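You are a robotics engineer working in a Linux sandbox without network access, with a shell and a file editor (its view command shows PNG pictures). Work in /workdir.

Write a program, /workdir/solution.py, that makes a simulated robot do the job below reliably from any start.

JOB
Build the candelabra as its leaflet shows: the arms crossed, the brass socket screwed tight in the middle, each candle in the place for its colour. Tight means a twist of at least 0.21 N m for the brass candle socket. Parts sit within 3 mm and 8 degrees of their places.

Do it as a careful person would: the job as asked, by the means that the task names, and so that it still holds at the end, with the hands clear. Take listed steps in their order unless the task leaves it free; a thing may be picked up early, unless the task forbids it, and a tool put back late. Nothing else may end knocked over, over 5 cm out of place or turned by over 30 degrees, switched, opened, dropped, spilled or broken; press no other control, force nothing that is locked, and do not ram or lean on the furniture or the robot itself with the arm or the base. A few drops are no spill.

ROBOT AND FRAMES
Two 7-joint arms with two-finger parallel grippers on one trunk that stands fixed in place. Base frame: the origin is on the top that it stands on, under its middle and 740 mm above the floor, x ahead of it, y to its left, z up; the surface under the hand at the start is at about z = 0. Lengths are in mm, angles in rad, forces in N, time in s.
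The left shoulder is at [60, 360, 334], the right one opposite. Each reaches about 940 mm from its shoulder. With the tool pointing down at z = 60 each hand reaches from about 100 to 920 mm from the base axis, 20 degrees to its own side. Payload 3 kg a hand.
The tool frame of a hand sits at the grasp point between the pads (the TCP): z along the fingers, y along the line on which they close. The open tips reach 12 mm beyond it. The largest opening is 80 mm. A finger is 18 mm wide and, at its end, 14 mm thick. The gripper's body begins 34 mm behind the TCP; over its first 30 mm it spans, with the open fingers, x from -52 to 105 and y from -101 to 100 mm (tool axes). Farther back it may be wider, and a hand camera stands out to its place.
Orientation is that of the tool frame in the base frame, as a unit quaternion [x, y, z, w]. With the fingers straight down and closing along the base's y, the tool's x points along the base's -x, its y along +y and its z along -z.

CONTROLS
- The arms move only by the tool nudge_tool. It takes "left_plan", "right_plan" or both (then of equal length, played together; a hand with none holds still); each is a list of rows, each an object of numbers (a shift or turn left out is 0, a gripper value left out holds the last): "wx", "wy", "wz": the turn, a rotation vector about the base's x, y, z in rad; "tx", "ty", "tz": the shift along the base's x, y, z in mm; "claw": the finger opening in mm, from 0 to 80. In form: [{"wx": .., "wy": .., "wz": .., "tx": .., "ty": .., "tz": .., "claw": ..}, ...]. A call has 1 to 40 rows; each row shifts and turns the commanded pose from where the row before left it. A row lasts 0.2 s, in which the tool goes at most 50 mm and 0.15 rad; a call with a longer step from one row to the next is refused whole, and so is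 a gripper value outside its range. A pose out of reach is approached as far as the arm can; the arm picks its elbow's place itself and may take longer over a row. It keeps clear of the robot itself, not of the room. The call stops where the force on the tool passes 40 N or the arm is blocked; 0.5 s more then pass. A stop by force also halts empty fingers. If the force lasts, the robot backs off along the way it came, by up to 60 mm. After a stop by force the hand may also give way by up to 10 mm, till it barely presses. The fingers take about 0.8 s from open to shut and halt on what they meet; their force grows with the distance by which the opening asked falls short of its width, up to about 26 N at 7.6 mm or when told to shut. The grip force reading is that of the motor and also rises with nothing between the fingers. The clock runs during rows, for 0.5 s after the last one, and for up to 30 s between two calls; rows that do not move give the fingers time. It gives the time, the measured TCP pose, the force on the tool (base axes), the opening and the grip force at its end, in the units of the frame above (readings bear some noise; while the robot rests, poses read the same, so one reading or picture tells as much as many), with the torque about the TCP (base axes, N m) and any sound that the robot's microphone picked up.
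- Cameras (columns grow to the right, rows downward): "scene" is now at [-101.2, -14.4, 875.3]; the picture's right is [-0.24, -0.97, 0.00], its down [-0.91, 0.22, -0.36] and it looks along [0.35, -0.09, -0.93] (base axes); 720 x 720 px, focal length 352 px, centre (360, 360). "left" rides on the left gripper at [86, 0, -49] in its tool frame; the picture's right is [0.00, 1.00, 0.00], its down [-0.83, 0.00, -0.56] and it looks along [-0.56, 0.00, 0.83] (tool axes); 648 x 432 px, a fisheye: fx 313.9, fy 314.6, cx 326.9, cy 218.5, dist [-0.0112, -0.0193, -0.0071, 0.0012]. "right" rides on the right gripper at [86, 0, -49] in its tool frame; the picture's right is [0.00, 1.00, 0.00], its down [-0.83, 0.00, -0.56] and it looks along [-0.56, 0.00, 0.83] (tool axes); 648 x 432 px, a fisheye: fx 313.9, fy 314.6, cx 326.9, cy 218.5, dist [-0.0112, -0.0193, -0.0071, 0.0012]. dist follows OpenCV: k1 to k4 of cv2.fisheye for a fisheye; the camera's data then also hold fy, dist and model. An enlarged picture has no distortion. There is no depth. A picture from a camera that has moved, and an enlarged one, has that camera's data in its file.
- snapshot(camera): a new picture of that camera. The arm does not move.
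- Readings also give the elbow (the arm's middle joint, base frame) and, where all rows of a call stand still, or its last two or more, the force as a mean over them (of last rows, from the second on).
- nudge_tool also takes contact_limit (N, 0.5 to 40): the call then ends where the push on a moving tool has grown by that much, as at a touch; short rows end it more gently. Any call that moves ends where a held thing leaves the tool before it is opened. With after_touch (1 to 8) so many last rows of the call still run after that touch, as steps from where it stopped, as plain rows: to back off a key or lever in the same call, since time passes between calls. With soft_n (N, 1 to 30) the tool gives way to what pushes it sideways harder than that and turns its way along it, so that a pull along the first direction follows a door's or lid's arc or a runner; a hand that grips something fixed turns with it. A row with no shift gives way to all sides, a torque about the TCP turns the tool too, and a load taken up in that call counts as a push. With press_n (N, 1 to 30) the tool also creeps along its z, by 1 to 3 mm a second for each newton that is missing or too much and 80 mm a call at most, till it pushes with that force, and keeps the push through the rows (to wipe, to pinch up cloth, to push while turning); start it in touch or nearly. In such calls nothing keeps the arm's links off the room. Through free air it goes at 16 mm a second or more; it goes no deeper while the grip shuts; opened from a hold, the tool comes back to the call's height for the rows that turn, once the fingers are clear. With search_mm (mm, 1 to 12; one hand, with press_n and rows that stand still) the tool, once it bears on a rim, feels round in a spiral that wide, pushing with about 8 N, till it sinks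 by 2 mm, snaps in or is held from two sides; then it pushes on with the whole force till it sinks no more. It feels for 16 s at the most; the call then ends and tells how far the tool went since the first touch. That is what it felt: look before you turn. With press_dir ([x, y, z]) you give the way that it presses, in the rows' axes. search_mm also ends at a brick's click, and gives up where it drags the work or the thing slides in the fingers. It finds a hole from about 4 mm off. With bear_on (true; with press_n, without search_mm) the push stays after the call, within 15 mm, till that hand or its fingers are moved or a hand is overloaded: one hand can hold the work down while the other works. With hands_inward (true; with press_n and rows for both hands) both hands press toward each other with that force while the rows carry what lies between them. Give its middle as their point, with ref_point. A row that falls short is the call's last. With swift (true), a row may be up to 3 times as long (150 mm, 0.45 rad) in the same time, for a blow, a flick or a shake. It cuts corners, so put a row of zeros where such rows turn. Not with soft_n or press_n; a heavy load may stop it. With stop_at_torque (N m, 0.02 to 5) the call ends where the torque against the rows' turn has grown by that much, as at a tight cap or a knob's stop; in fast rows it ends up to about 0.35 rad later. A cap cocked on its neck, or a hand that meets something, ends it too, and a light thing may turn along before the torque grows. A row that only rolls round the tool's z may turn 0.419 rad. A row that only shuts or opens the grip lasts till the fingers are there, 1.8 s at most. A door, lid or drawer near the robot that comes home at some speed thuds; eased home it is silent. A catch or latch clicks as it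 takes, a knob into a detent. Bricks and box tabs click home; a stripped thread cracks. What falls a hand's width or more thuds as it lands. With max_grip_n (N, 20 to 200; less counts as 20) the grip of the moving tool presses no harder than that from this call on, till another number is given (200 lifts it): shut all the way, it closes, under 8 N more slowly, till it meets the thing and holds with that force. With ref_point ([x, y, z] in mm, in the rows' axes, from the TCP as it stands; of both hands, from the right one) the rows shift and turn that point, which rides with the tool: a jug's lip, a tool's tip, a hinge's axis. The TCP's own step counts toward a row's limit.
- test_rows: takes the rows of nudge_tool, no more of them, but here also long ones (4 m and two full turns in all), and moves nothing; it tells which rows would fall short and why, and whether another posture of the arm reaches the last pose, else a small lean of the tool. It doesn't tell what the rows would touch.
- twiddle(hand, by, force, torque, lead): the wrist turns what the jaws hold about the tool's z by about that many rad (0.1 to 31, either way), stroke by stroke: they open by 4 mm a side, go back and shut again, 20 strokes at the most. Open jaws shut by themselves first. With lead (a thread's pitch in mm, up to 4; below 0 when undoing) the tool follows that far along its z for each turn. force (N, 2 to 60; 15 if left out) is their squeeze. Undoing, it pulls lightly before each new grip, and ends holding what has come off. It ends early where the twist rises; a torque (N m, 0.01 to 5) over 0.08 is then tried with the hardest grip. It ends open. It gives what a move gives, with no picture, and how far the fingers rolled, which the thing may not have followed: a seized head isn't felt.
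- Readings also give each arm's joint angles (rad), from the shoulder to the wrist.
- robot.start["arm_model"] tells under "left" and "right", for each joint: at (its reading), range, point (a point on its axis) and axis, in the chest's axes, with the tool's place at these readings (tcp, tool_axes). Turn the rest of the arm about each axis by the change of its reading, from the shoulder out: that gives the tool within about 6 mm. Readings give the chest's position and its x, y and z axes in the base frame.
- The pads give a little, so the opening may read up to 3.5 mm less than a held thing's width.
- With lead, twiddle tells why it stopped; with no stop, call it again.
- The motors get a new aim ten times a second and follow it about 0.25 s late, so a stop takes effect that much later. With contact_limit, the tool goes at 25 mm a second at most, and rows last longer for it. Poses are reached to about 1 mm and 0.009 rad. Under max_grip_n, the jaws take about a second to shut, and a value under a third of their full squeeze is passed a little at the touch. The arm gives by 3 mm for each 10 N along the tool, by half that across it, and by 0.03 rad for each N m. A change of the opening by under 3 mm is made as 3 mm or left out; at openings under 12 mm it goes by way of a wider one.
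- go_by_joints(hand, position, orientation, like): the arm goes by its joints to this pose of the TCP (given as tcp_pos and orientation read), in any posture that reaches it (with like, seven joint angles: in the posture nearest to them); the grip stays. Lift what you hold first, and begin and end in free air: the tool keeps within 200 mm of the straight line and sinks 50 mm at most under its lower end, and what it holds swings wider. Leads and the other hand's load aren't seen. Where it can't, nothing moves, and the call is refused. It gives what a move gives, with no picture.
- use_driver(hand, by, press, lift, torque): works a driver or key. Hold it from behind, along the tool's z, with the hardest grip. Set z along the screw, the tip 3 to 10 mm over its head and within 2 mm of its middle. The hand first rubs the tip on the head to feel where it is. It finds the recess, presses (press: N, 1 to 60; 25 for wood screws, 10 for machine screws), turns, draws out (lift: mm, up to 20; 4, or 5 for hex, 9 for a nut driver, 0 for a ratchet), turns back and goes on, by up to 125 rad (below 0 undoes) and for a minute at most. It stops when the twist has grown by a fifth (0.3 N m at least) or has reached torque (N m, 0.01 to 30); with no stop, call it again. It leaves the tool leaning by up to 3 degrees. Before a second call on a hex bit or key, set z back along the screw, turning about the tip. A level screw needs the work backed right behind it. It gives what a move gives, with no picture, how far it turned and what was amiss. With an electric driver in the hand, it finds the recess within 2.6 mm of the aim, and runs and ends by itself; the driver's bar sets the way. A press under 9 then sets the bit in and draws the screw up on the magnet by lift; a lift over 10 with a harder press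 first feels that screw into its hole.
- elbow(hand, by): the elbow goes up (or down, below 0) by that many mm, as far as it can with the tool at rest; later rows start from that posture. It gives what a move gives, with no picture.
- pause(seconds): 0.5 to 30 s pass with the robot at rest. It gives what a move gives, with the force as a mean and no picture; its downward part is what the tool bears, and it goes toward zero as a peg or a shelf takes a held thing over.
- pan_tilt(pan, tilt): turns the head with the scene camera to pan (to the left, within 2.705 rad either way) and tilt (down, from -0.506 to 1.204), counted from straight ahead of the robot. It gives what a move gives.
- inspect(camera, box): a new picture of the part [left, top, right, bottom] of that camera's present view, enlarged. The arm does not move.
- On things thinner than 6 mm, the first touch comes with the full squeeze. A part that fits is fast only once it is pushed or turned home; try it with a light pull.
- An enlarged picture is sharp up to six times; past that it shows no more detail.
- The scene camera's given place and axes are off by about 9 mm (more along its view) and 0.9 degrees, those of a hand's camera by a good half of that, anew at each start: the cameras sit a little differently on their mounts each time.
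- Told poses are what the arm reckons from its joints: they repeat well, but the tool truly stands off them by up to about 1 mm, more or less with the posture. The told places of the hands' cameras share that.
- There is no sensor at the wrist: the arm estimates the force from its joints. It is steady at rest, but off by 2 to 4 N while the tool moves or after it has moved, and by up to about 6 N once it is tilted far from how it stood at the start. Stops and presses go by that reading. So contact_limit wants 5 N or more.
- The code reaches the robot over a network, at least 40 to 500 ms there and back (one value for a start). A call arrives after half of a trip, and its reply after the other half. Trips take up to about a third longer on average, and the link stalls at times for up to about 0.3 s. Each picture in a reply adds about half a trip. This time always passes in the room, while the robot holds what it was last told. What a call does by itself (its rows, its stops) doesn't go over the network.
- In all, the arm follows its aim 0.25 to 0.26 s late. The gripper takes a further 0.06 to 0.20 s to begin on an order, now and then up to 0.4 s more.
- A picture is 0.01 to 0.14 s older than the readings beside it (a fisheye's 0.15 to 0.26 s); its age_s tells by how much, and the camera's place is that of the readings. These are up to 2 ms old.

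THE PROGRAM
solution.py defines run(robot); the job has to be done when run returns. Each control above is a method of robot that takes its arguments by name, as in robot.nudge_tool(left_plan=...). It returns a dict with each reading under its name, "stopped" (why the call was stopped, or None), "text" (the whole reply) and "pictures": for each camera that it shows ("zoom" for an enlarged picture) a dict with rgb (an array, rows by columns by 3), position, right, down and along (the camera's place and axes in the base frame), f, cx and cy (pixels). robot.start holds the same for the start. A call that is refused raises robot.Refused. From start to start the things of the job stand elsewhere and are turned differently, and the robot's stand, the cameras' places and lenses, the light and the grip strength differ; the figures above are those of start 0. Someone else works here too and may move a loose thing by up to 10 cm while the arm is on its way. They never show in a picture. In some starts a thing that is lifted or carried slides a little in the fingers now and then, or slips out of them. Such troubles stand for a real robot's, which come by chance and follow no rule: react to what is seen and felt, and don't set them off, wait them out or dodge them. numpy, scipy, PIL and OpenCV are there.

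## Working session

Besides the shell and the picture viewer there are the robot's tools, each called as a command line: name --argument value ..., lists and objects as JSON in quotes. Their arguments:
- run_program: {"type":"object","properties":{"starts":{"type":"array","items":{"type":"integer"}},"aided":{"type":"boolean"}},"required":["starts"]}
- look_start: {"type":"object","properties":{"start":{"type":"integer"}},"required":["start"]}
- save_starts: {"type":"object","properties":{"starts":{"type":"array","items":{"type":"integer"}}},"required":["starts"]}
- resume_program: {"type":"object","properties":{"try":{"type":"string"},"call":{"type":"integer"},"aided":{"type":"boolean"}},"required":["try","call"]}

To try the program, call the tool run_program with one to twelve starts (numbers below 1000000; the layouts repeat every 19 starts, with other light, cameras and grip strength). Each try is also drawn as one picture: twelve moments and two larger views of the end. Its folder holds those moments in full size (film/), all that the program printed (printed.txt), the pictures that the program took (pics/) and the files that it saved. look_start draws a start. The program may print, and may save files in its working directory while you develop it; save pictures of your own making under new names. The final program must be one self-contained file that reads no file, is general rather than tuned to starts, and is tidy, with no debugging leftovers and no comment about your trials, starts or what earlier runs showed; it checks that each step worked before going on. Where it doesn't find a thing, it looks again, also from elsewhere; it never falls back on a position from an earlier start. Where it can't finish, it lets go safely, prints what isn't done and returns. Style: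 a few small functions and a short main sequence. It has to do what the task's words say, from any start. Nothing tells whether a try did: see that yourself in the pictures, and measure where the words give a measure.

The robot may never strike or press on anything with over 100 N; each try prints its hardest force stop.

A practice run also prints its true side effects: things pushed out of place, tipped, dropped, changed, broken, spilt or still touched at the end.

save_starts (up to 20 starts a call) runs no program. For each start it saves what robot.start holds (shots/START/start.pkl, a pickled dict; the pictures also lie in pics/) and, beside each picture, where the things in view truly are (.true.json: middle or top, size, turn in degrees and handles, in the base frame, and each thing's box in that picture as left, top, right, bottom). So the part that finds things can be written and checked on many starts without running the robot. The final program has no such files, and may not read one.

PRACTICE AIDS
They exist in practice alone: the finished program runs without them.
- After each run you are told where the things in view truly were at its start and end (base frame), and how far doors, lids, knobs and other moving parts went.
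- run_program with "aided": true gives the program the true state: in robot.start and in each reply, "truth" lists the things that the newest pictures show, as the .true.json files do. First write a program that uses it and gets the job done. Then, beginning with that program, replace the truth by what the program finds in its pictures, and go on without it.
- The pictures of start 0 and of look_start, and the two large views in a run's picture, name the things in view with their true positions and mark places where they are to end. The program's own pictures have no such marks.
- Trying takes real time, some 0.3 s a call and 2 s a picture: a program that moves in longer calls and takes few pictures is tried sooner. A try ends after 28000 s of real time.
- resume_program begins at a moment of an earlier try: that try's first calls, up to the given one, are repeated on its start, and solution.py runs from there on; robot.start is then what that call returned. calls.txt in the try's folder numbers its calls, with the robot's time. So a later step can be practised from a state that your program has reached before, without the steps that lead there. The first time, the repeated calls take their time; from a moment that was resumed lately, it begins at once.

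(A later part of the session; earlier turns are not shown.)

```bash
cd /workdir; ls; ls src; wc -l src/*; cat dev/build.sh; cat solution.py
```

```text
__pycache__
dev
pics
runs
shots
solution.py
src
start0
a_head.py
b_shapes.py
c_vision.py
d_arms.py
e_hand.py
f_parts.py
g_cell.py
h_work.py
i_survey.py
j_calibrate.py
k_main.py
   97 src/a_head.py
  117 src/b_shapes.py
  146 src/c_vision.py
  161 src/d_arms.py
  132 src/e_hand.py
  113 src/f_parts.py
  403 src/g_cell.py
  287 src/h_work.py
  259 src/i_survey.py
   34 src/j_calibrate.py
  154 src/k_main.py
 1903 total
#!/bin/sh
cat /workdir/src/*.py | python -c "
import sys,re
s=sys.stdin.read()
s=re.sub(r'\n+(# -{20,})',r'\n\n\n\1',s)
open('/workdir/solution.py','w').write(s.rstrip()+'\n')"
python -m py_compile /workdir/solution.py && wc /workdir/solution.py
import sys,os; sys.path.insert(0,'/workdir/dev')
os.environ['OMP_NUM_THREADS']=os.environ['OPENBLAS_NUM_THREADS']='1'
import wrap,inject
wrap.S.cap=2600
K=int(os.getcwd().split('start')[-1])
inject.install(K,.4,0,5,(.45,1),0,K in(0,1,2))
run=wrap.guarded(wrap.G['run'])
```

```bash
cd /workdir; cat src/a_head* src/b_shapes* src/c_vision*
```

```text
"""Builds the candelabra of the leaflet with two arms and their hand cameras.

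Lengths are in mm, angles in rad. A pose is a 4 x 4 matrix in the base frame.
"""
from collections import Counter
from copy import copy
from dataclasses import dataclass
from functools import cache
from itertools import accumulate, chain as concatenated, groupby, islice, product

import cv2
import numpy as np
from numpy.linalg import inv, norm
from scipy import ndimage
from scipy.optimize import least_squares
from scipy.sparse.csgraph import dijkstra
from scipy.spatial.distance import cdist
from scipy.spatial.transform import Rotation


class Setback(Exception):
    """A step went wrong in a way that another try may mend."""


# ---------------------------------------------------------------- geometry

def pose(at=(0, 0, 0), axes=np.eye(3)):
    result = np.eye(4)
    result[:3, :3], result[:3, 3] = axes, at
    return result


def turn(vector):
    return Rotation.from_rotvec(vector).as_matrix()


def about(axis, angle):
    """Rotation matrices about x (0), y (1) or z (2), for one angle or many."""
    i, j = (axis + 1) % 3, (axis + 2) % 3
    result = np.zeros(np.shape(angle) + (3, 3))
    result[..., axis, axis] = 1
    result[..., i, i] = result[..., j, j] = np.cos(angle)
    result[..., j, i], result[..., i, j] = np.sin(angle), -np.sin(angle)
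    return result


def upright(at, yaw=0.0):
    return pose(at, about(2, yaw))


def shifted(frame, by):
    return pose(frame[:3, 3] + by, frame[:3, :3])


def raised(frame, by):
    return shifted(frame, (0, 0, by))


def rolled(frame, by):
    return pose(frame[:3, 3], about(2, by) @ frame[:3, :3])


def carry(frame, points):
    return np.asarray(points) @ frame[:3, :3].T + frame[:3, 3]


def yaw_of(frame):
    return bearing(frame[:, 0])


def bearing(vector):
    return np.arctan2(vector[1], vector[0])


def lean_of(frame):
    return np.arccos(np.clip(frame[2, 2], -1, 1))


def unit(vectors):
    return vectors / np.maximum(norm(vectors, axis=-1, keepdims=True), 1e-9)


def difference(start, end):
    """The shift and the rotation vector that take one pose to another."""
    return np.r_[end[:3, 3] - start[:3, 3], Rotation.from_matrix(end[:3, :3] @ start[:3, :3].T).as_rotvec()]


def label(frame):
    return (np.round(frame, 2) + 0.0).tobytes()


def grid(reach, step):
    """Offsets on a lattice; reach and step hold one value for each axis."""
    axes = [s * np.arange(-round(r / s), round(r / s) + 1) for r, s in np.broadcast(reach, step)]
    return np.stack(np.meshgrid(*axes), -1).reshape(-1, len(axes))


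# ---------------------------------------------------------------- shapes of the parts

def ring(radius, z):
    """Points and tangents of a level circle."""
    angle = np.linspace(0, 2 * np.pi, int(np.clip(4 * radius, 24, 60)), endpoint=False)
    c, s = np.cos(angle), np.sin(angle)
    return np.c_[radius * c, radius * s, z + 0 * c], np.c_[-s, c, 0 * c]


def line(start, end):
    count = int(np.clip(norm(end - start), 8, 30))
    return np.linspace(start, end, count + 4)[2:-2], np.tile(unit(end - start), (count, 1))


def joined(edges):
    return tuple(map(np.vstack, zip(*edges)))


class Turned:
    """A round solid. Outside and bore are profiles of (radius, height); rims are its sharp circles, seen from above or below."""

    def __init__(self, outside, rims, bore=((0, 0),), rims_below=None):
        self.outside, self.bore = np.array(outside, float).T, np.array(bore, float).T
        self.rims = joined([ring(*rim) for rim in rims])
        self.rims_below = joined([ring(*rim) for rim in rims_below]) if rims_below else self.rims

    def holds(self, points):
        radius, z = norm(points[..., :2], axis=-1), points[..., 2]
        outer = np.interp(z, *self.outside[::-1], left=0, right=0)
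        return (radius < outer - 0.15) & (radius > np.interp(z, *self.bore[::-1]) - 0.01)

    def edges(self, eye):
        """The rims, and the outline where the lines of sight graze the solid."""
        z = np.linspace(*self.outside[1, [0, -1]], 26)[1:-1]
        below, radius, above = (np.interp(z + dz, *self.outside[::-1]) for dz in (-0.01, 0, 0.01))
        slope = (above - below) / 0.02
        cosine = (radius + slope * (eye[2] - z)) / max(norm(eye[:2]), 1e-6)
        z, radius, slope, cosine = (np.tile(v[abs(cosine) < 1], 2) for v in (z, radius, slope, cosine))
        angle = np.arctan2(eye[1], eye[0]) + np.arccos(cosine) * np.repeat([1, -1], len(z) // 2)
        points = np.c_[radius * np.cos(angle), radius * np.sin(angle), z]
        tangents = unit(np.cross(np.c_[np.cos(angle), np.sin(angle), -slope], eye - points))
        return joined([self.rims if eye[2] > 0 else self.rims_below, (points, tangents)])


class Block:
    """A box around the z axis. Only the edges of its top are looked for."""

    def __init__(self, length, width, bottom, top):
        self.low, self.high = np.array([-length / 2, -width / 2, bottom]), np.array([length / 2, width / 2, top])
        corners = self.high * np.array([(1, 1, 1), (-1, 1, 1), (-1, -1, 1), (1, -1, 1)])
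        self.lines = joined(map(line, corners, np.roll(corners, 1, 0)))

    def holds(self, points):
        return ((points > self.low + 0.05) & (points < self.high - 0.05)).all(-1)

    def edges(self, eye):
        return self.lines


class Sheet:
    """A leaning sheet that stands on the y axis. Its bottom edge and the lower part of its sides are looked for."""

    def __init__(self, width, slant):
        left = np.array([0, width / 2, 0])
        self.lines = joined([line(left, 0 * left), line(-left, 0 * left), line(left, left + slant / 2), line(-left, slant / 2 - left)])

    def holds(self, points):
        return np.zeros(points.shape[:-1], bool)

    def edges(self, eye):
        return self.lines


class Compound:
    """Solids in a row, each given with its place along x."""

    def __init__(self, *pieces):
        self.pieces = [(solid, np.array([x, 0, 0])) for solid, x in pieces]

    def holds(self, points):
        return np.any([solid.holds(points - at) for solid, at in self.pieces], 0)

    def edges(self, eye):
        found = [(solid.edges(eye - at), at) for solid, at in self.pieces]
        return joined([(points + at, tangents) for (points, tangents), at in found])


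def socket_shape(cup, mouth):
    return Turned([(11.5, 0), (11.5, 3), (8, 6), (8, 11), (cup - 0.9, 15), (cup, 19), (cup, 36.3), (cup + 1, 38.5), (cup + 1, 40)],
                  [(11.5, 0), (11.5, 3), (8, 6), (4.2, 0), (cup - 0.9, 15), (cup + 1, 40), (mouth, 40)],
                  [(4.2, 0), (4.2, 14), (0, 14.1), (0, 18), (mouth - 1, 18.1), (mouth - 1, 38), (mouth, 40)])


def bead_shape(face, belly, height):
    z = np.linspace(0, height, 13)
    radius = np.sqrt(belly ** 2 - (belly ** 2 - face ** 2) * (2 * z / height - 1) ** 2)
    return Turned(np.c_[radius, z], product((face, 6.33), (0, height)), [(6.33, 0)])


def arm_shape(reach):
    return Compound((HUB, 0), (Block(9.7, 9.7, 5, 9), 0), (Block(2 * reach, 10.6, 0, 8.3), 0), (ARM_END, reach), (ARM_END, -reach))


BASE = Turned([(54.7, 0), (54.7, 5.7), (46, 11), (44.2, 13.6), (20, 22), (14, 26), (15, 29.5)], [(54.7, 5.7), (44.25, 13.6), (15, 29.5)])
SKIRT = Turned(BASE.outside.T, [(54.7, 5.7), (44.25, 13.6)])
THREAD = Turned([(3.98, 120), (3.98, 132.3), (3, 134)], [(3, 134)])
HUB = Turned([(13.96, 0), (13.96, 9)], [(13.96, 0), (13.96, 9)])
PIN = Turned([(3.96, 3), (3.96, 14.3), (2.8, 16)], [(2.8, 16)])
ARM_END = Turned([(12, 0), (12, 8.2), (11.3, 9), (3.96, 9.01), (3.96, 23.3), (2.8, 25)], [(11.9, 0), (11.55, 8.6), (2.8, 25)])
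DISH = Turned([(12, 0), (22.4, 1), (22.9, 1.8), (22.9, 9)], [(22.92, 9), (21.57, 9), (4.54, 3)],
              [(4.5, 0), (4.5, 3), (21.6, 3.5), (21.6, 9)], [(22.4, 1), (4.54, 0)])
RING = Turned([(11.9, 0), (11.9, 11.5), (11.45, 12)], [(11.87, 0.2), (11.44, 12), (6.81, 12)], [(6.4, 11.5), (6.81, 12)])
TAPER = Compound((Turned([(10.28, 0), (10.28, 77.9)], [(10.28, 0)]), 0), (Turned([(10.28, 77.9), (3.34, 90)], [(3.34, 90)]), 0),
                 (Turned([(0.63, 90), (0.63, 97.9)], [(0.63, 97.9)]), 0))
STEM = Compound((Block(8.82, 8.82, 29.5, 119.5), 0), (THREAD, 0))
SLANT = np.array([160, 0, 277])
LEAFLET = Sheet(425, SLANT)
# ---------------------------------------------------------------- fitting shapes to pictures

class View:
    """A picture with its camera; mount is the camera's true pose in its told one."""

    def __init__(self, picture, mount):
        axes = np.column_stack([picture['right'], picture['down'], picture['along']])
        self.told = pose(picture['position'], Rotation.from_matrix(axes).as_matrix())
        self.frame = self.told @ mount
        self.eye = self.frame[:3, 3]
        self.rgb = picture['rgb']
        self.focus = np.array([picture['f'], picture.get('fy', picture['f'])])
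        self.centre = np.array([picture['cx'], picture['cy']])
        self.fisheye = picture['dist'] if picture.get('model') == 'fisheye' else None
        self.blurs = {}
        self.cover = np.zeros((0, 4))

    def bent(self, angle):
        """Distance from the picture's centre, in focal lengths, of a ray at this angle."""
        if self.fisheye is None:
            return np.tan(np.minimum(angle, 1.5))
        return angle * (1 + sum(k * angle ** (2 * n + 2) for n, k in enumerate(self.fisheye)))

    def project(self, points):
        local = (points - self.eye) @ self.frame[:3, :3]
        if self.fisheye is None:
            return self.centre + self.focus * local[..., :2] / np.maximum(local[..., 2:], 1)
        angle = np.arctan2(norm(local[..., :2], axis=-1, keepdims=True), local[..., 2:])
        return self.centre + self.focus * unit(local[..., :2]) * self.bent(np.minimum(angle, 1.35))

    def rays(self, pixels):
        flat = (pixels - self.centre) / self.focus
        angles = np.linspace(0, 1.35, 2000)
        angle = np.interp(norm(flat, axis=-1, keepdims=True), self.bent(angles), angles)
        return np.concatenate([unit(flat) * np.sin(angle), np.cos(angle)], -1) @ self.frame[:3, :3].T

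    def on_level(self, pixels, z):
        rays = self.rays(pixels)
        return self.eye + rays * (z - self.eye[2]) / np.minimum(rays[..., 2:], -0.02)

    def shows(self, pixels):
        return ((pixels > 2) & (pixels < np.array(self.rgb.shape[1::-1]) - 3)).all(-1)

    def covered(self, points):
        """Marks the points that lie in or behind a ball of the cover."""
        rays, centres = unit(points - self.eye), self.cover[:, :3] - self.eye
        depth = np.clip(rays @ centres.T, 0, norm(points - self.eye, axis=1, keepdims=True))
        return (norm(depth[..., None] * rays[:, None] - centres, axis=2) < self.cover[:, 3]).any(1)

    def pixels_per_mm(self, point):
        return self.focus[0] / norm(point - self.eye)

    def edge_map(self, blur):
        """The structure tensor (xx, xy, yy) of the colours, scaled to the height of a step."""
        blur = round(max(blur, 0.8), 1)
        if blur not in self.blurs:
            smooth = cv2.GaussianBlur(self.rgb.astype(np.float32), (0, 0), blur) * (1.25 * np.hypot(blur, 0.8))
            dx, dy = (cv2.Sobel(smooth, -1, a, 1 - a, ksize=1) for a in (1, 0))
            self.blurs[blur] = np.dstack([(a * b).mean(2) for a, b in ((dx, dx), (dx, dy), (dy, dy))])
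        return self.blurs[blur]

    def contrast(self, pixels, normals, blur):
        """Height of the step in colour across the normals, less that along them."""
        maps = pixels.astype(np.float32)
        xx, xy, yy = cv2.split(cv2.remap(self.edge_map(blur), maps, None, cv2.INTER_LINEAR))
        nx, ny = normals[..., 0], normals[..., 1]
        across = np.maximum(xx * nx * nx + 2 * xy * nx * ny + yy * ny * ny, 0)
        return np.maximum(np.sqrt(across) - 1.5 * np.sqrt(np.maximum(xx + yy - across, 0)), 0)


def model_edges(shape, frame, view):
    """The shape's edges that the view shows: points, tangents, pixels and normals in the picture."""
    eye = carry(inv(frame), view.eye)
    points, tangents = shape.edges(eye)
    hidden = shape.holds(points[:, None] + np.geomspace(0.6, 90, 24)[:, None] * unit(eye - points)[:, None]).any(1)
    points, tangents = carry(frame, points[~hidden]), tangents[~hidden] @ frame[:3, :3].T
    pixels = view.project(points)
    along = unit(view.project(points + 0.01 * tangents) - pixels)
    keep = view.shows(pixels) & ~view.covered(points)
    return points[keep], tangents[keep], pixels[keep], along[keep, ::-1] * (1, -1)


def likely_poses(shape, frames, view, offsets, blur_mm, count):
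    """The few shifted frames whose edges fall best on edges of the picture."""
    peaks = []
    for frame in frames:
        points, _, _, normals = model_edges(shape, frame, view)
        if len(points) < 12:
            continue
        every = slice(None, None, len(points) // 120 + 1)
        blur = blur_mm * view.pixels_per_mm(frame[:3, 3])
        contrast = np.vstack([view.contrast(view.project(points[every] + some[:, None]), normals[every], blur)
                              for some in np.array_split(offsets, len(offsets) // 4000 + 1)])
        score = (contrast / (contrast + 15)).mean(1)
        for _ in range(count):
            best = score.argmax()
            peaks.append((score[best], shifted(frame, offsets[best])))
            score[norm(offsets - offsets[best], axis=1) <= 3 * blur_mm] = -1
    return [frame for score, frame in sorted(peaks, key=lambda peak: -peak[0])[:count] if score > 0]


def edge_residuals(shape, frame, view, window):
    """For each model edge: its distance from the nearest strong edge, and how a move changes that."""
    points, tangents, pixels, normals = model_edges(shape, frame, view)
    if not len(points):
        return np.zeros(0), np.zeros((0, 6))
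    scale = view.pixels_per_mm(frame[:3, 3])
    width = max(window * scale, 2)
    steps = np.linspace(-width, width, 25)
    contrast = view.contrast(pixels[:, None] + steps[:, None] * normals[:, None], normals[:, None], 0.12 * scale)
    before, here, after = contrast[:, :-2], contrast[:, 1:-1], contrast[:, 2:]
    merit = np.sqrt(here) * np.exp(-(steps[1:-1] / width) ** 2) * ((here >= before) & (here >= after) & (here > 6))
    pick = np.arange(len(points)), merit.argmax(1)
    bend = np.minimum(before - 2 * here + after, -1e-6)[pick]
    found = steps[pick[1] + 1] + (steps[1] - steps[0]) * np.clip(0.5 * (before - after)[pick] / bend, -1, 1)
    planes = unit(np.cross(view.rays(pixels + found[:, None] * normals), tangents))
    distance = np.where(merit[pick] > 0, ((points - view.eye) * planes).sum(1), 99)
    return distance, np.hstack([planes, np.cross(points - frame[:3, 3], planes)])


def refine(shape, frame, views, slack, axes=np.eye(3), coarse=()):
    """Moves the frame till its edges fit. Slack tells how far it may shift along and turn about the axes."""
    freedom = np.kron(np.eye(2), axes) * slack
    grain = max(1.0, 4 / min(view.pixels_per_mm(frame[:3, 3]) for view in views))
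    moved, weight = np.zeros(6), np.zeros(1)
    for window in grain * np.array([*coarse, 0.9, 0.7, 0.5, 0.4, 0.4]):
        distance, slope = map(np.concatenate, zip(*(edge_residuals(shape, frame, v, window) for v in views)))
        if len(distance) < 12:
            return frame, 0.0
        slope, step = slope @ freedom, np.zeros(6)
        for _ in range(3):
            weight = 1 / (1 + ((distance + slope @ step) / (0.4 * window)) ** 2) ** 2
            trust = weight / 0.3 ** 2
            step = -np.linalg.solve((slope.T * trust) @ slope + np.eye(6), slope.T @ (trust * distance) + moved)
        moved += step
        change = freedom @ step
        frame = pose(frame[:3, 3] + change[:3], turn(change[3:]) @ frame[:3, :3])
    return frame, weight.mean()


def fit(shape, frames, view, offsets, slack, axes=np.eye(3), blur_mm=0.4, coarse=()):
    """Searches the offsets from the frames for the shape. Gives its pose and the share of its edges seen."""
    found = [refine(shape, frame, [view], slack, axes, coarse) for frame in likely_poses(shape, frames, view, offsets, blur_mm, 3)]
    return max(found, key=lambda result: result[1], default=(frames[0], 0.0))
```

```bash
cd /workdir; cat src/d_arms* src/e_hand* src/f_parts*
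```

```text
# ---------------------------------------------------------------- the arms and the room they need

SIDES = {'right': -1, 'left': 1}
LOWEST = np.array([-2.862, -1.728, -2.862, 0.105, -2.862, -0.576, -3.648])
HIGHEST = np.array([2.862, 1.728, 2.862, 3.037, 2.862, 3.124, 2.077])
PARKED = np.array([-0.95, -0.5, 0, 2.35, 0, 0.3, 0])
CROSSROADS = np.array([(swing, 0, 0, 2.0, 0, 1.15, roll) for swing in (-0.9, 0, 0.9) for roll in (-2, 0)])
RETREATS = np.array([[(0, 0, 4), (4, 0, 3)], [(3, 3, 3), (3, -3, 3)], [(0, 4, 3), (0, -4, 3)], [(2, 0, 4), (4, 0, 1)]])
CHANCE = np.random.default_rng(0)
SHOULDER, UPPER_ARM, FOREARM, WRIST = np.array([(60, -360, 334), (82.5, 0, 316), (-82.5, 0, 384), (-88, 0, 207)])


def chain(start, end, radius, count):
    """Balls in a row. Bodies are given as balls: x, y, z and radius."""
    return np.c_[np.linspace(start, end, count), np.full(count, radius)]


def placed(frame, balls):
    centres = balls[:, :3] @ np.swapaxes(frame[..., :3, :3], -1, -2) + frame[..., None, :3, 3]
    return np.concatenate([centres, np.broadcast_to(balls[:, 3:], centres.shape[:-1] + (1,))], -1)


def clearance(balls, obstacles):
    """The least gap to the obstacles, for one body or for each of many."""
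    flat = balls.reshape(-1, 4)
    gaps = (cdist(flat[:, :3], obstacles[:, :3]) - obstacles[:, 3]).min(1) - flat[:, 3]
    return gaps.reshape(balls.shape[:-1]).min(-1)


FAR = 1e7
TABLE = np.array([(300, 0, -FAR, FAR)])
TRUNK = np.vstack([chain((0, 0, 20), (0, 0, 800), 42, 22), [(40, 0, 80, 42)]]
                  + [chain((60, y, 30), (60, y, 250), 76, 6) for y in (-360, 360)]
                  + [chain((-20, y - 30, 40), (-20, y + 30, 40), 85, 2) for y in (-360, 360)]
                  + [chain((85, y - 35, -15), (85, y + 35, -15), 50, 3) for y in (-360, 360)])
COLUMNS = {side: chain((62, 354 * sign, 30), (62, 354 * sign, 334), 76, 11) for side, sign in SIDES.items()}
PALM = np.vstack([chain((0, -87, -51), (0, 87, -51), 17, 13), chain((0, -78, -82), (0, 78, -82), 28, 7),
                  [(94, 0, -65, 21), (60, 0, -84, 14), (0, 60, -140, 32), (0, -60, -140, 32)],
                  chain((-42, -7, -56), (-42, 7, -56), 13, 2), [(-38, 0, -76, 20)],
                  chain((0, 0, -140), (0, 0, -215), 48, 3)])


def fingers(gap):
    return np.array([(0, side * (gap / 2 + out), z, radius) for side in (-1, 1)
                     for out, z, radius in ((7, 5, 10), (8, -7, 11), (16, -24, 13))])


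def pointing(heading, tilt=0.0):
    """Tool axes: the camera looks toward the heading, and the fingers lean that way by the tilt."""
    return about(2, heading) @ about(1, -tilt) @ np.diag([-1, 1, -1])


def forward(side, q):
    """The tool's pose and the arm's balls for one set of joint angles or for many."""
    mirror = np.array([1, -SIDES[side], 1])
    turns = list(accumulate((about(axis, q[..., n]) for n, axis in enumerate((2, 1, 2, 1, 2, 1, 2))), np.matmul))
    elbow = SHOULDER + turns[2] @ UPPER_ARM
    wrist = elbow + turns[3] @ FOREARM
    tool = np.zeros(q.shape[:-1] + (4, 4)) + np.eye(4)
    tool[..., :3, :3], tool[..., :3, 3] = turns[6] * np.outer(mirror, mirror), (wrist + turns[5] @ WRIST) * mirror
    links = [(elbow, 95), (wrist, 60), (wrist + 75 * turns[5][..., 1], 50), (wrist - 75 * turns[5][..., 1], 50)]
    links += [(wrist + turns[3] @ (0, 0, -back), 72) for back in (110, 200, 290)]
    links += [(SHOULDER + turns[2] @ (0, 0, up), 85) for up in (110, 220)]
    return tool, np.stack([np.insert(centre * mirror, 3, radius, -1) for centre, radius in links], -2)


def inverse(side, tool):
    """All joint angles that reach a tool pose, in fine steps of the last joint."""
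    mirror = np.array([1, -SIDES[side], 1])
    q7 = np.arange(LOWEST[6], HIGHEST[6], 0.02)
    hand = tool[:3, :3] * np.outer(mirror, mirror) @ about(2, -q7)
    span = tool[:3, 3] * mirror - hand @ WRIST - SHOULDER
    upper, fore = norm(UPPER_ARM), norm(FOREARM)
    with np.errstate(invalid='ignore'):
        q4 = np.arccos(((span ** 2).sum(1) - upper ** 2 - fore ** 2) / (2 * upper * fore))
        q4 += np.arctan2(UPPER_ARM[0], UPPER_ARM[2]) - np.arctan2(FOREARM[0], FOREARM[2])
        in_forearm, in_hand = about(1, -q4) @ UPPER_ARM + FOREARM, np.einsum('nji,nj->ni', hand, span)
        roll = np.arcsin(-in_hand[:, 1] / in_forearm[:, 0])
    found = []
    for q5, sign in product((roll, np.pi - roll), (1, -1)):
        q6 = np.arctan2(in_forearm[:, 0] * np.cos(q5), in_forearm[:, 2]) - np.arctan2(in_hand[:, 0], in_hand[:, 2])
        arm = hand @ about(1, -q6) @ about(2, -q5) @ about(1, -q4)
        found.append(np.c_[np.arctan2(sign * arm[:, 1, 2], sign * arm[:, 0, 2]), sign * np.arccos(np.clip(arm[:, 2, 2], -1, 1)),
                           np.arctan2(sign * arm[:, 2, 1], -sign * arm[:, 2, 0]), q4, q5, q6, q7])
    q = (np.vstack(found) - LOWEST) % (2 * np.pi) + LOWEST
    return q[((q > LOWEST + 0.04) & (q < HIGHEST - 0.04)).all(1)]


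def own_room(side, tool, arm):
    """How far the wrist and the palm stay outside the margins that the robot keeps around its bases."""
    palm = clearance(placed(tool, PALM), np.vstack(list(COLUMNS.values())))
    return np.minimum(clearance(arm[..., 1:2, :], COLUMNS[side]) - 94, palm - 22)


def posture(side, tool, obstacles, near=None):
    """The easiest clear joint angles for a tool pose, with their strain; infinite strain if there are none."""
    q = inverse(side, tool)[::2]
    if len(q):
        arm = forward(side, q)[1]
        room = own_room(side, tool, arm)
        strain = 5 * np.maximum(0.35 - np.minimum(q - LOWEST, HIGHEST - q), 0).sum(1) + 0.1 * np.maximum(20 - room, 0)
        strain += 0.4 * abs(q[:, [2, 4]]).sum(1) + 0.1 * abs(q[:, 6]) + 3 * np.maximum(1 - q[:, 3], 0)
        order = np.argsort(strain if near is None else strain + 2 * abs(q - near).sum(1))
        few = order[((room > -15) & (arm[:, 0, 2] > 330))[order]][:24:2]
        for n in few[clearance(arm[few], obstacles) > 8] if len(few) else ():
            return q[n], strain[n]
    return None, np.inf


def retreats(side, q, direction, obstacles):
    """The postures on the way as the tool backs off along a line."""
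    tool = forward(side, q)[0]
    for far in (50, 110, 180, 280):
        q = posture(side, shifted(tool, far * unit(direction)), obstacles, q)[0]
        if q is None:
            return
        yield q


def shortest(stops, tolls, room, margin):
    """The quickest way over the stops from the first to the second that keeps the margin where it can, or None."""
    need = np.minimum(room(stops) - 3, margin)
    lengths = cdist(stops, stops, 'chebyshev') + tolls + tolls[:, None]

    @cache
    def blocked(a, b):
        path = np.linspace(stops[a], stops[b], int(lengths[a, b] / 0.07))
        return any((room(some) < need[[a, b]].min(0)).any() for some in (path[2::6], path))

    while True:
        before, way = dijkstra(lengths, indices=0, return_predecessors=True)[1], [1]
        while way[0] > 0:
            way.insert(0, before[way[0]])
        if way[0] < 0:
            return None
        leg = next((leg for leg in zip(way, way[1:]) if blocked(*leg)), None)
        if leg is None:
            return stops[way]
        lengths[leg] = lengths[leg[::-1]] = 0


def route(side, start, goal, obstacles, floor, load, trail):
    """A clear way over the floor between two postures, as postures between which the joints go straight, or None.

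    Where it is hard to find, the postures of earlier ways and random ones are tried too."""
    def room(q):
        tool, arm = forward(side, q)
        body = np.concatenate([arm, placed(tool, np.vstack([PALM, load]))], -2)
        return np.concatenate([clearance(body[..., None, :], obstacles), body[..., 2] - body[..., 3] - floor,
                               own_room(side, tool, arm)[..., None] + 10], -1)

    usual = [start, goal]
    for margin, known, directions in zip((20, 15, 10, 5), (CROSSROADS, trail, (), ()), RETREATS):
        usual += [q for q in known if room(q).min() > 4]
        usual += [q for end, direction in product((start, goal), directions)
                  for q in retreats(side, end, direction, obstacles) if room(q).min() > 4]
        detours = np.clip(CHANCE.choice(usual, 60) + CHANCE.normal(0, 0.02 * margin + 0.05, (60, 7)), LOWEST + 0.2, HIGHEST - 0.2)
        stops = np.vstack([usual, detours[room(detours).min(1) > margin + 8]])
        way = shortest(stops, np.where(np.arange(len(stops)) < len(usual), 0.3, 1.5), room, margin)
        if way is not None:
            return way
# ---------------------------------------------------------------- a hand

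def row(step):
    return dict(zip(('tx', 'ty', 'tz', 'wx', 'wy', 'wz'), map(float, step)))


class Hand:
    """One arm with its gripper and its camera."""

    def __init__(self, robot, side):
        self.robot, self.side = robot, side
        self.shoulder = SHOULDER * (1, -SIDES[side], 1)
        self.read(robot.start)
        self.aim, self.hover = self.tool, 0
        self.lens = robot.start['pictures'][side]
        self.camera = inv(self.tool) @ View(self.lens, np.eye(4)).told
        self.mount = np.eye(4)
        self.part = self.hold = self.span = None
        self.verdicts, self.trail = {}, []

    def read(self, reply):
        at, turned, self.joints, self.force, self.torque, self.gap = (
            np.array(reply['%s_%s' % (self.side, name)]) for name in
            ('tcp_pos', 'orientation', 'joint angles', 'ft_force', 'wrist_torque', 'finger_gap'))
        self.tool = pose(at, Rotation.from_quat(turned).as_matrix())

    def call(self, control, **arguments):
        reply = getattr(self.robot, control)(**arguments)
        self.read(reply)
        reply['stopped'] = reply['stopped'] or 'out of reach' in reply['text']
        if reply['stopped']:
            self.aim = self.tool
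        if self.part and (self.gap < 0.6 * self.span or 'left the tool' in reply['text']):
            part, self.part = self.part, None
            self.jaws(part.opening() - 4)
            raise Setback('the %s slipped out of the fingers' % part.kind.name)
        return reply

    def nudge(self, rows, **options):
        return self.call('nudge_tool', **{self.side + '_plan': rows}, **options)['stopped']

    def follow(self, poses, step=25, rest=0, **options):
        """Goes straight from pose to pose, step mm a row. Tells whether it came through without a stop."""
        rows = []
        for goal in poses:
            way, self.aim = difference(self.aim, goal), goal
            count = int(min(max(norm(way[:3]) / step, norm(way[3:]) / min(step / 150, 0.14)) + 1, 36))
            rows += [row(way / count)] * count
        rows += [{'tx': 0}] * rest
        return not any(self.nudge(rows[n:n + 40], **options) for n in range(0, len(rows), 40))

    def glide(self, goal, step=25, rest=0, **options):
        return self.follow([goal], step, rest, **options)

    def probe(self, depth, step, limit):
        """Goes straight down till the push has grown by the limit. Tells whether it went the whole depth."""
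        start = self.aim
        through = self.glide(raised(start, -depth), step, contact_limit=limit)
        self.aim = raised(start, -depth if through else (self.tool - start)[2, 3])
        return through

    def feel_in(self, push):
        """Feels round for the hole while the held part bears on its rim."""
        self.nudge([{'tx': 0}] * 2, press_n=push, search_mm=3)
        self.aim = self.tool

    def lift(self):
        """Goes straight up to the height from which the hand came down."""
        if self.aim[2, 3] < self.hover - 1:
            self.glide(raised(self.aim, self.hover - self.aim[2, 3]), 15)

    def go(self, q, goal):
        """Asks the robot to go to a pose by its joints. Tells whether it agreed."""
        try:
            self.call('go_by_joints', hand=self.side, position=goal[:3, 3].tolist(), like=q.tolist(),
                      orientation=Rotation.from_matrix(goal[:3, :3]).as_quat().tolist())
        except self.robot.Refused:
            return False
        return True

    def swing(self, start, end, goal=None):
        """Goes from posture to posture, in stages so short that the tool keeps near the straight line."""
        poses = forward(self.side, np.linspace(start, end, 15))[0]
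        path, goal = poses[:, :3, 3], poses[-1] if goal is None else goal
        bowed = norm(path - np.linspace(path[0], path[-1], 15), axis=1).max() > 150 or path[:, 2].min() < path[[0, -1], 2].min() - 35
        if bowed or not self.go(end, goal):
            if bowed or abs(end - start).max() > 0.5:
                self.swing(start, (start + end) / 2)
                return self.swing((start + end) / 2, end, goal)
            self.follow([poses[7], goal], 30)
        self.aim = goal if norm(self.tool - goal) < 5 else self.tool
        if norm(self.tool - goal) > 10:
            raise Setback('the %s arm did not get through' % self.side)

    def reaches(self, tool):
        """Asks the robot whether any posture of this arm reaches a pose."""
        if label(tool) not in self.verdicts:
            reply = self.robot.test_rows(**{self.side + '_plan': [row(difference(self.aim, tool))]})
            self.verdicts[label(tool)] = 'no clear posture' not in reply['text']
        return self.verdicts[label(tool)]

    def jaws(self, opening, **options):
        self.nudge([{'claw': float(np.clip(opening, 0, 80))}], **options)

    def rest(self, seconds=0.5):
        self.call('pause', seconds=seconds)

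    def overview(self):
        return View(self.robot.snapshot(camera=self.side)['pictures'][self.side], self.mount)

    def look(self, point, radius):
        """An enlarged view of the ball around a point."""
        lens = View(self.lens, self.mount)
        local = carry(lens.frame @ inv(self.tool @ self.camera @ self.mount), point)
        half = np.clip(radius * lens.pixels_per_mm(local), 54, 200)
        x, y = np.clip(lens.project(local), half, np.array(lens.rgb.shape[1::-1]) - half)
        reply = self.robot.inspect(camera=self.side, box=[int(x - half), int(y - half), int(x + half), int(y + half)])
        return View(reply['pictures']['zoom'], self.mount)

    def load(self):
        """The fingers and what they hold, as balls in the tool frame."""
        return np.vstack([fingers(self.gap)] + ([placed(self.hold, self.part.kind.balls)] if self.part else []))

    def body(self, joints=None):
        tool, arm = forward(self.side, self.joints if joints is None else joints)
        return np.vstack([arm, np.r_[self.shoulder, 125], placed(tool, np.vstack([PALM, self.load()]))])

    def heading_to(self, point):
        return bearing(point - self.shoulder)

    def parked(self):
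        return norm(self.tool - forward(self.side, PARKED)[0]) < 15
# ---------------------------------------------------------------- the parts and the leaflet's steps

@dataclass(eq=False)
class Kind:
    name: str
    shape: object
    balls: np.ndarray
    height: float
    width: float        # between the fingers
    grip: float         # height on the part of the pads' middle
    tint: tuple         # shares of red, green and blue
    keyed: bool = False
    ends: tuple = ()    # where a long part can be held besides


@dataclass(eq=False)
class Part:
    kind: Kind
    frame: np.ndarray
    seat: object = None
    vetted: bool = False    # known to stay in easy reach

    def balls(self):
        return placed(self.frame, self.kind.balls)

    def lies(self):
        return bool(lean_of(self.frame) > 0.6)

    def on_side(self):
        return bool(0.6 < lean_of(self.frame) < 2.6)

    def stubby(self):
        """Tells whether it lies and fits between the fingers lengthwise too."""
        return self.on_side() and not self.kind.ends

    def hooks(self):
        return self.kind is PAN and not self.lies()

    def opening(self):
        return np.hypot(self.kind.width, self.kind.height * self.stubby()) + 16

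    def middle(self):
        return carry(self.frame, (0, 0, self.kind.height / 2))


@dataclass(eq=False)
class Seat:
    """A part's place in the frame of the foot, and the peg or cup that takes it."""
    kind: Kind
    place: np.ndarray
    peg: object
    level: float        # height of the place over the peg's origin
    entry: float        # height of the peg's top over the place
    drop: float = 0.0   # how far the part has to slide by itself, since the peg would meet the palm
    thread: float = 0.0  # how far it has to be screwed down
    arm: object = None  # the seat of the arm that carries this one


SILVER, BRASS, WOOD = (0.34, 0.33, 0.33), (0.44, 0.365, 0.195), (0.48, 0.29, 0.23)


def post(low, high, radius, count):
    return chain((0, 0, low), (0, 0, high), radius, count)


def arm_kind(name, reach):
    ends = [(x, 0, z, radius) for x in (-reach, reach) for z, radius in ((4, 13), (19, 6))]
    balls = np.vstack([chain((-reach, 0, 4), (reach, 0, 4), 7, reach // 6), ends, [(0, 0, 2, 14)]])
    return Kind(name, arm_shape(reach), balls, 9, 28, 11, SILVER, True, ((-reach, 0, 4), (reach, 0, 4)))


def candle_kind(colour, tint):
    return Kind(colour + ' candle', TAPER, post(8, 86, 11, 8), 90, 21, 67, tint, ends=((0, 0, 15), (0, 0, 67)))


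FOOT = Kind('foot', Compound((BASE, 0), (STEM, 0)),
            np.vstack([post(35, 128, 6.5, 13), [(0, 0, 5, 26)], np.insert(ring(38, 0)[0][::6], 3, 19, 1)]), 134, 9, 106, SILVER, True)
LONG_BEAD = Kind('long bead', bead_shape(10.55, 12.95, 34), post(10, 24, 14, 3), 34, 26, 21, WOOD)
ROUND_BEAD = Kind('round bead', bead_shape(10.12, 16.41, 26), post(13, 13, 17, 1), 26, 33, 15, WOOD)
ARMS = LONG_ARM, SHORT_ARM = arm_kind('long arm', 100), arm_kind('short arm', 68)
COLLAR = Kind('brass collar', RING, post(6, 6, 13.5, 1), 12, 24, 11, BRASS)
PAN = Kind('drip pan', DISH, np.insert(ring(15, 3)[0][::8], 3, 10, 1), 9, 46, 11, SILVER)
BRASS_SOCKET = Kind('brass socket', socket_shape(15, 11.85), post(10, 29, 17, 3), 40, 30, 26, BRASS)
SILVER_SOCKET = Kind('silver socket', socket_shape(13.75, 11.85), post(10, 29, 16, 3), 40, 27.5, 26, SILVER)
CANDLES = RED, CREAM, ORANGE = (candle_kind('red', (0.6, 0.2, 0.2)), candle_kind('cream', (0.36, 0.34, 0.3)),
                                candle_kind('orange', (0.58, 0.29, 0.13)))
RACK = Kind('rack', Block(230, 48, 0, 26), np.vstack([chain((-104, y, 13), (104, y, 13), 16, 13) for y in (-12, 12)]), 26, 48, 13, (0.4, 0.33, 0.27), True)


def rests(kind):
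    """The poses about the origin in which a kind of part can rest on the table."""
    rolls = [(0, 0)] + [(np.pi / 2, kind.width / 2)] * (kind not in (FOOT, RACK, PAN))
    rolls += [(np.pi, kind.height)] * (kind in (PAN, BRASS_SOCKET, SILVER_SOCKET)) + [(2.18, 16.6)] * (kind in ARMS)
    return [pose((0, np.sin(roll) * kind.height / 2, level), about(0, roll)) for roll, level in rolls]


def leaflet_steps():
    """The seats in the leaflet's order. The long arm lies along x and the short one along y."""
    steps, z, palm = [], 29.9, 33
    for kind in (LONG_BEAD, LONG_ARM, ROUND_BEAD, SHORT_ARM, COLLAR, PAN, BRASS_SOCKET):
        place = upright((0, 0, z), np.pi / 2 * (kind is SHORT_ARM))
        drop = max(FOOT.height - z - kind.grip - palm, 0)
        steps.append(Seat(kind, place, FOOT.shape, z, FOOT.height - z, drop, 5 * (kind is BRASS_SOCKET)))
        z += 3 if kind is PAN else kind.height
    ends = [(arm, arm.place @ pose((x, 0, 0))) for arm, reach in ((steps[1], 100), (steps[3], 68)) for x in (reach, -reach)]
    steps += [Seat(PAN, raised(end, 9), ARM_END, 9, 16, arm=arm) for arm, end in ends]
    steps += [Seat(SILVER_SOCKET, raised(end, 12), Compound((DISH, 0), (PIN, 0)), 3, 13, arm=arm) for arm, end in ends]
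    cups = [(RED, steps[6]), (CREAM, steps[-2]), (CREAM, steps[-1]), (ORANGE, steps[-4]), (ORANGE, steps[-3])]
    return steps + [Seat(kind, raised(cup.place, 18), cup.kind.shape, 18, 22, arm=cup.arm) for kind, cup in cups]


STEPS = leaflet_steps()
KINDS = list(dict.fromkeys([FOOT, RACK] + [seat.kind for seat in STEPS]))
```

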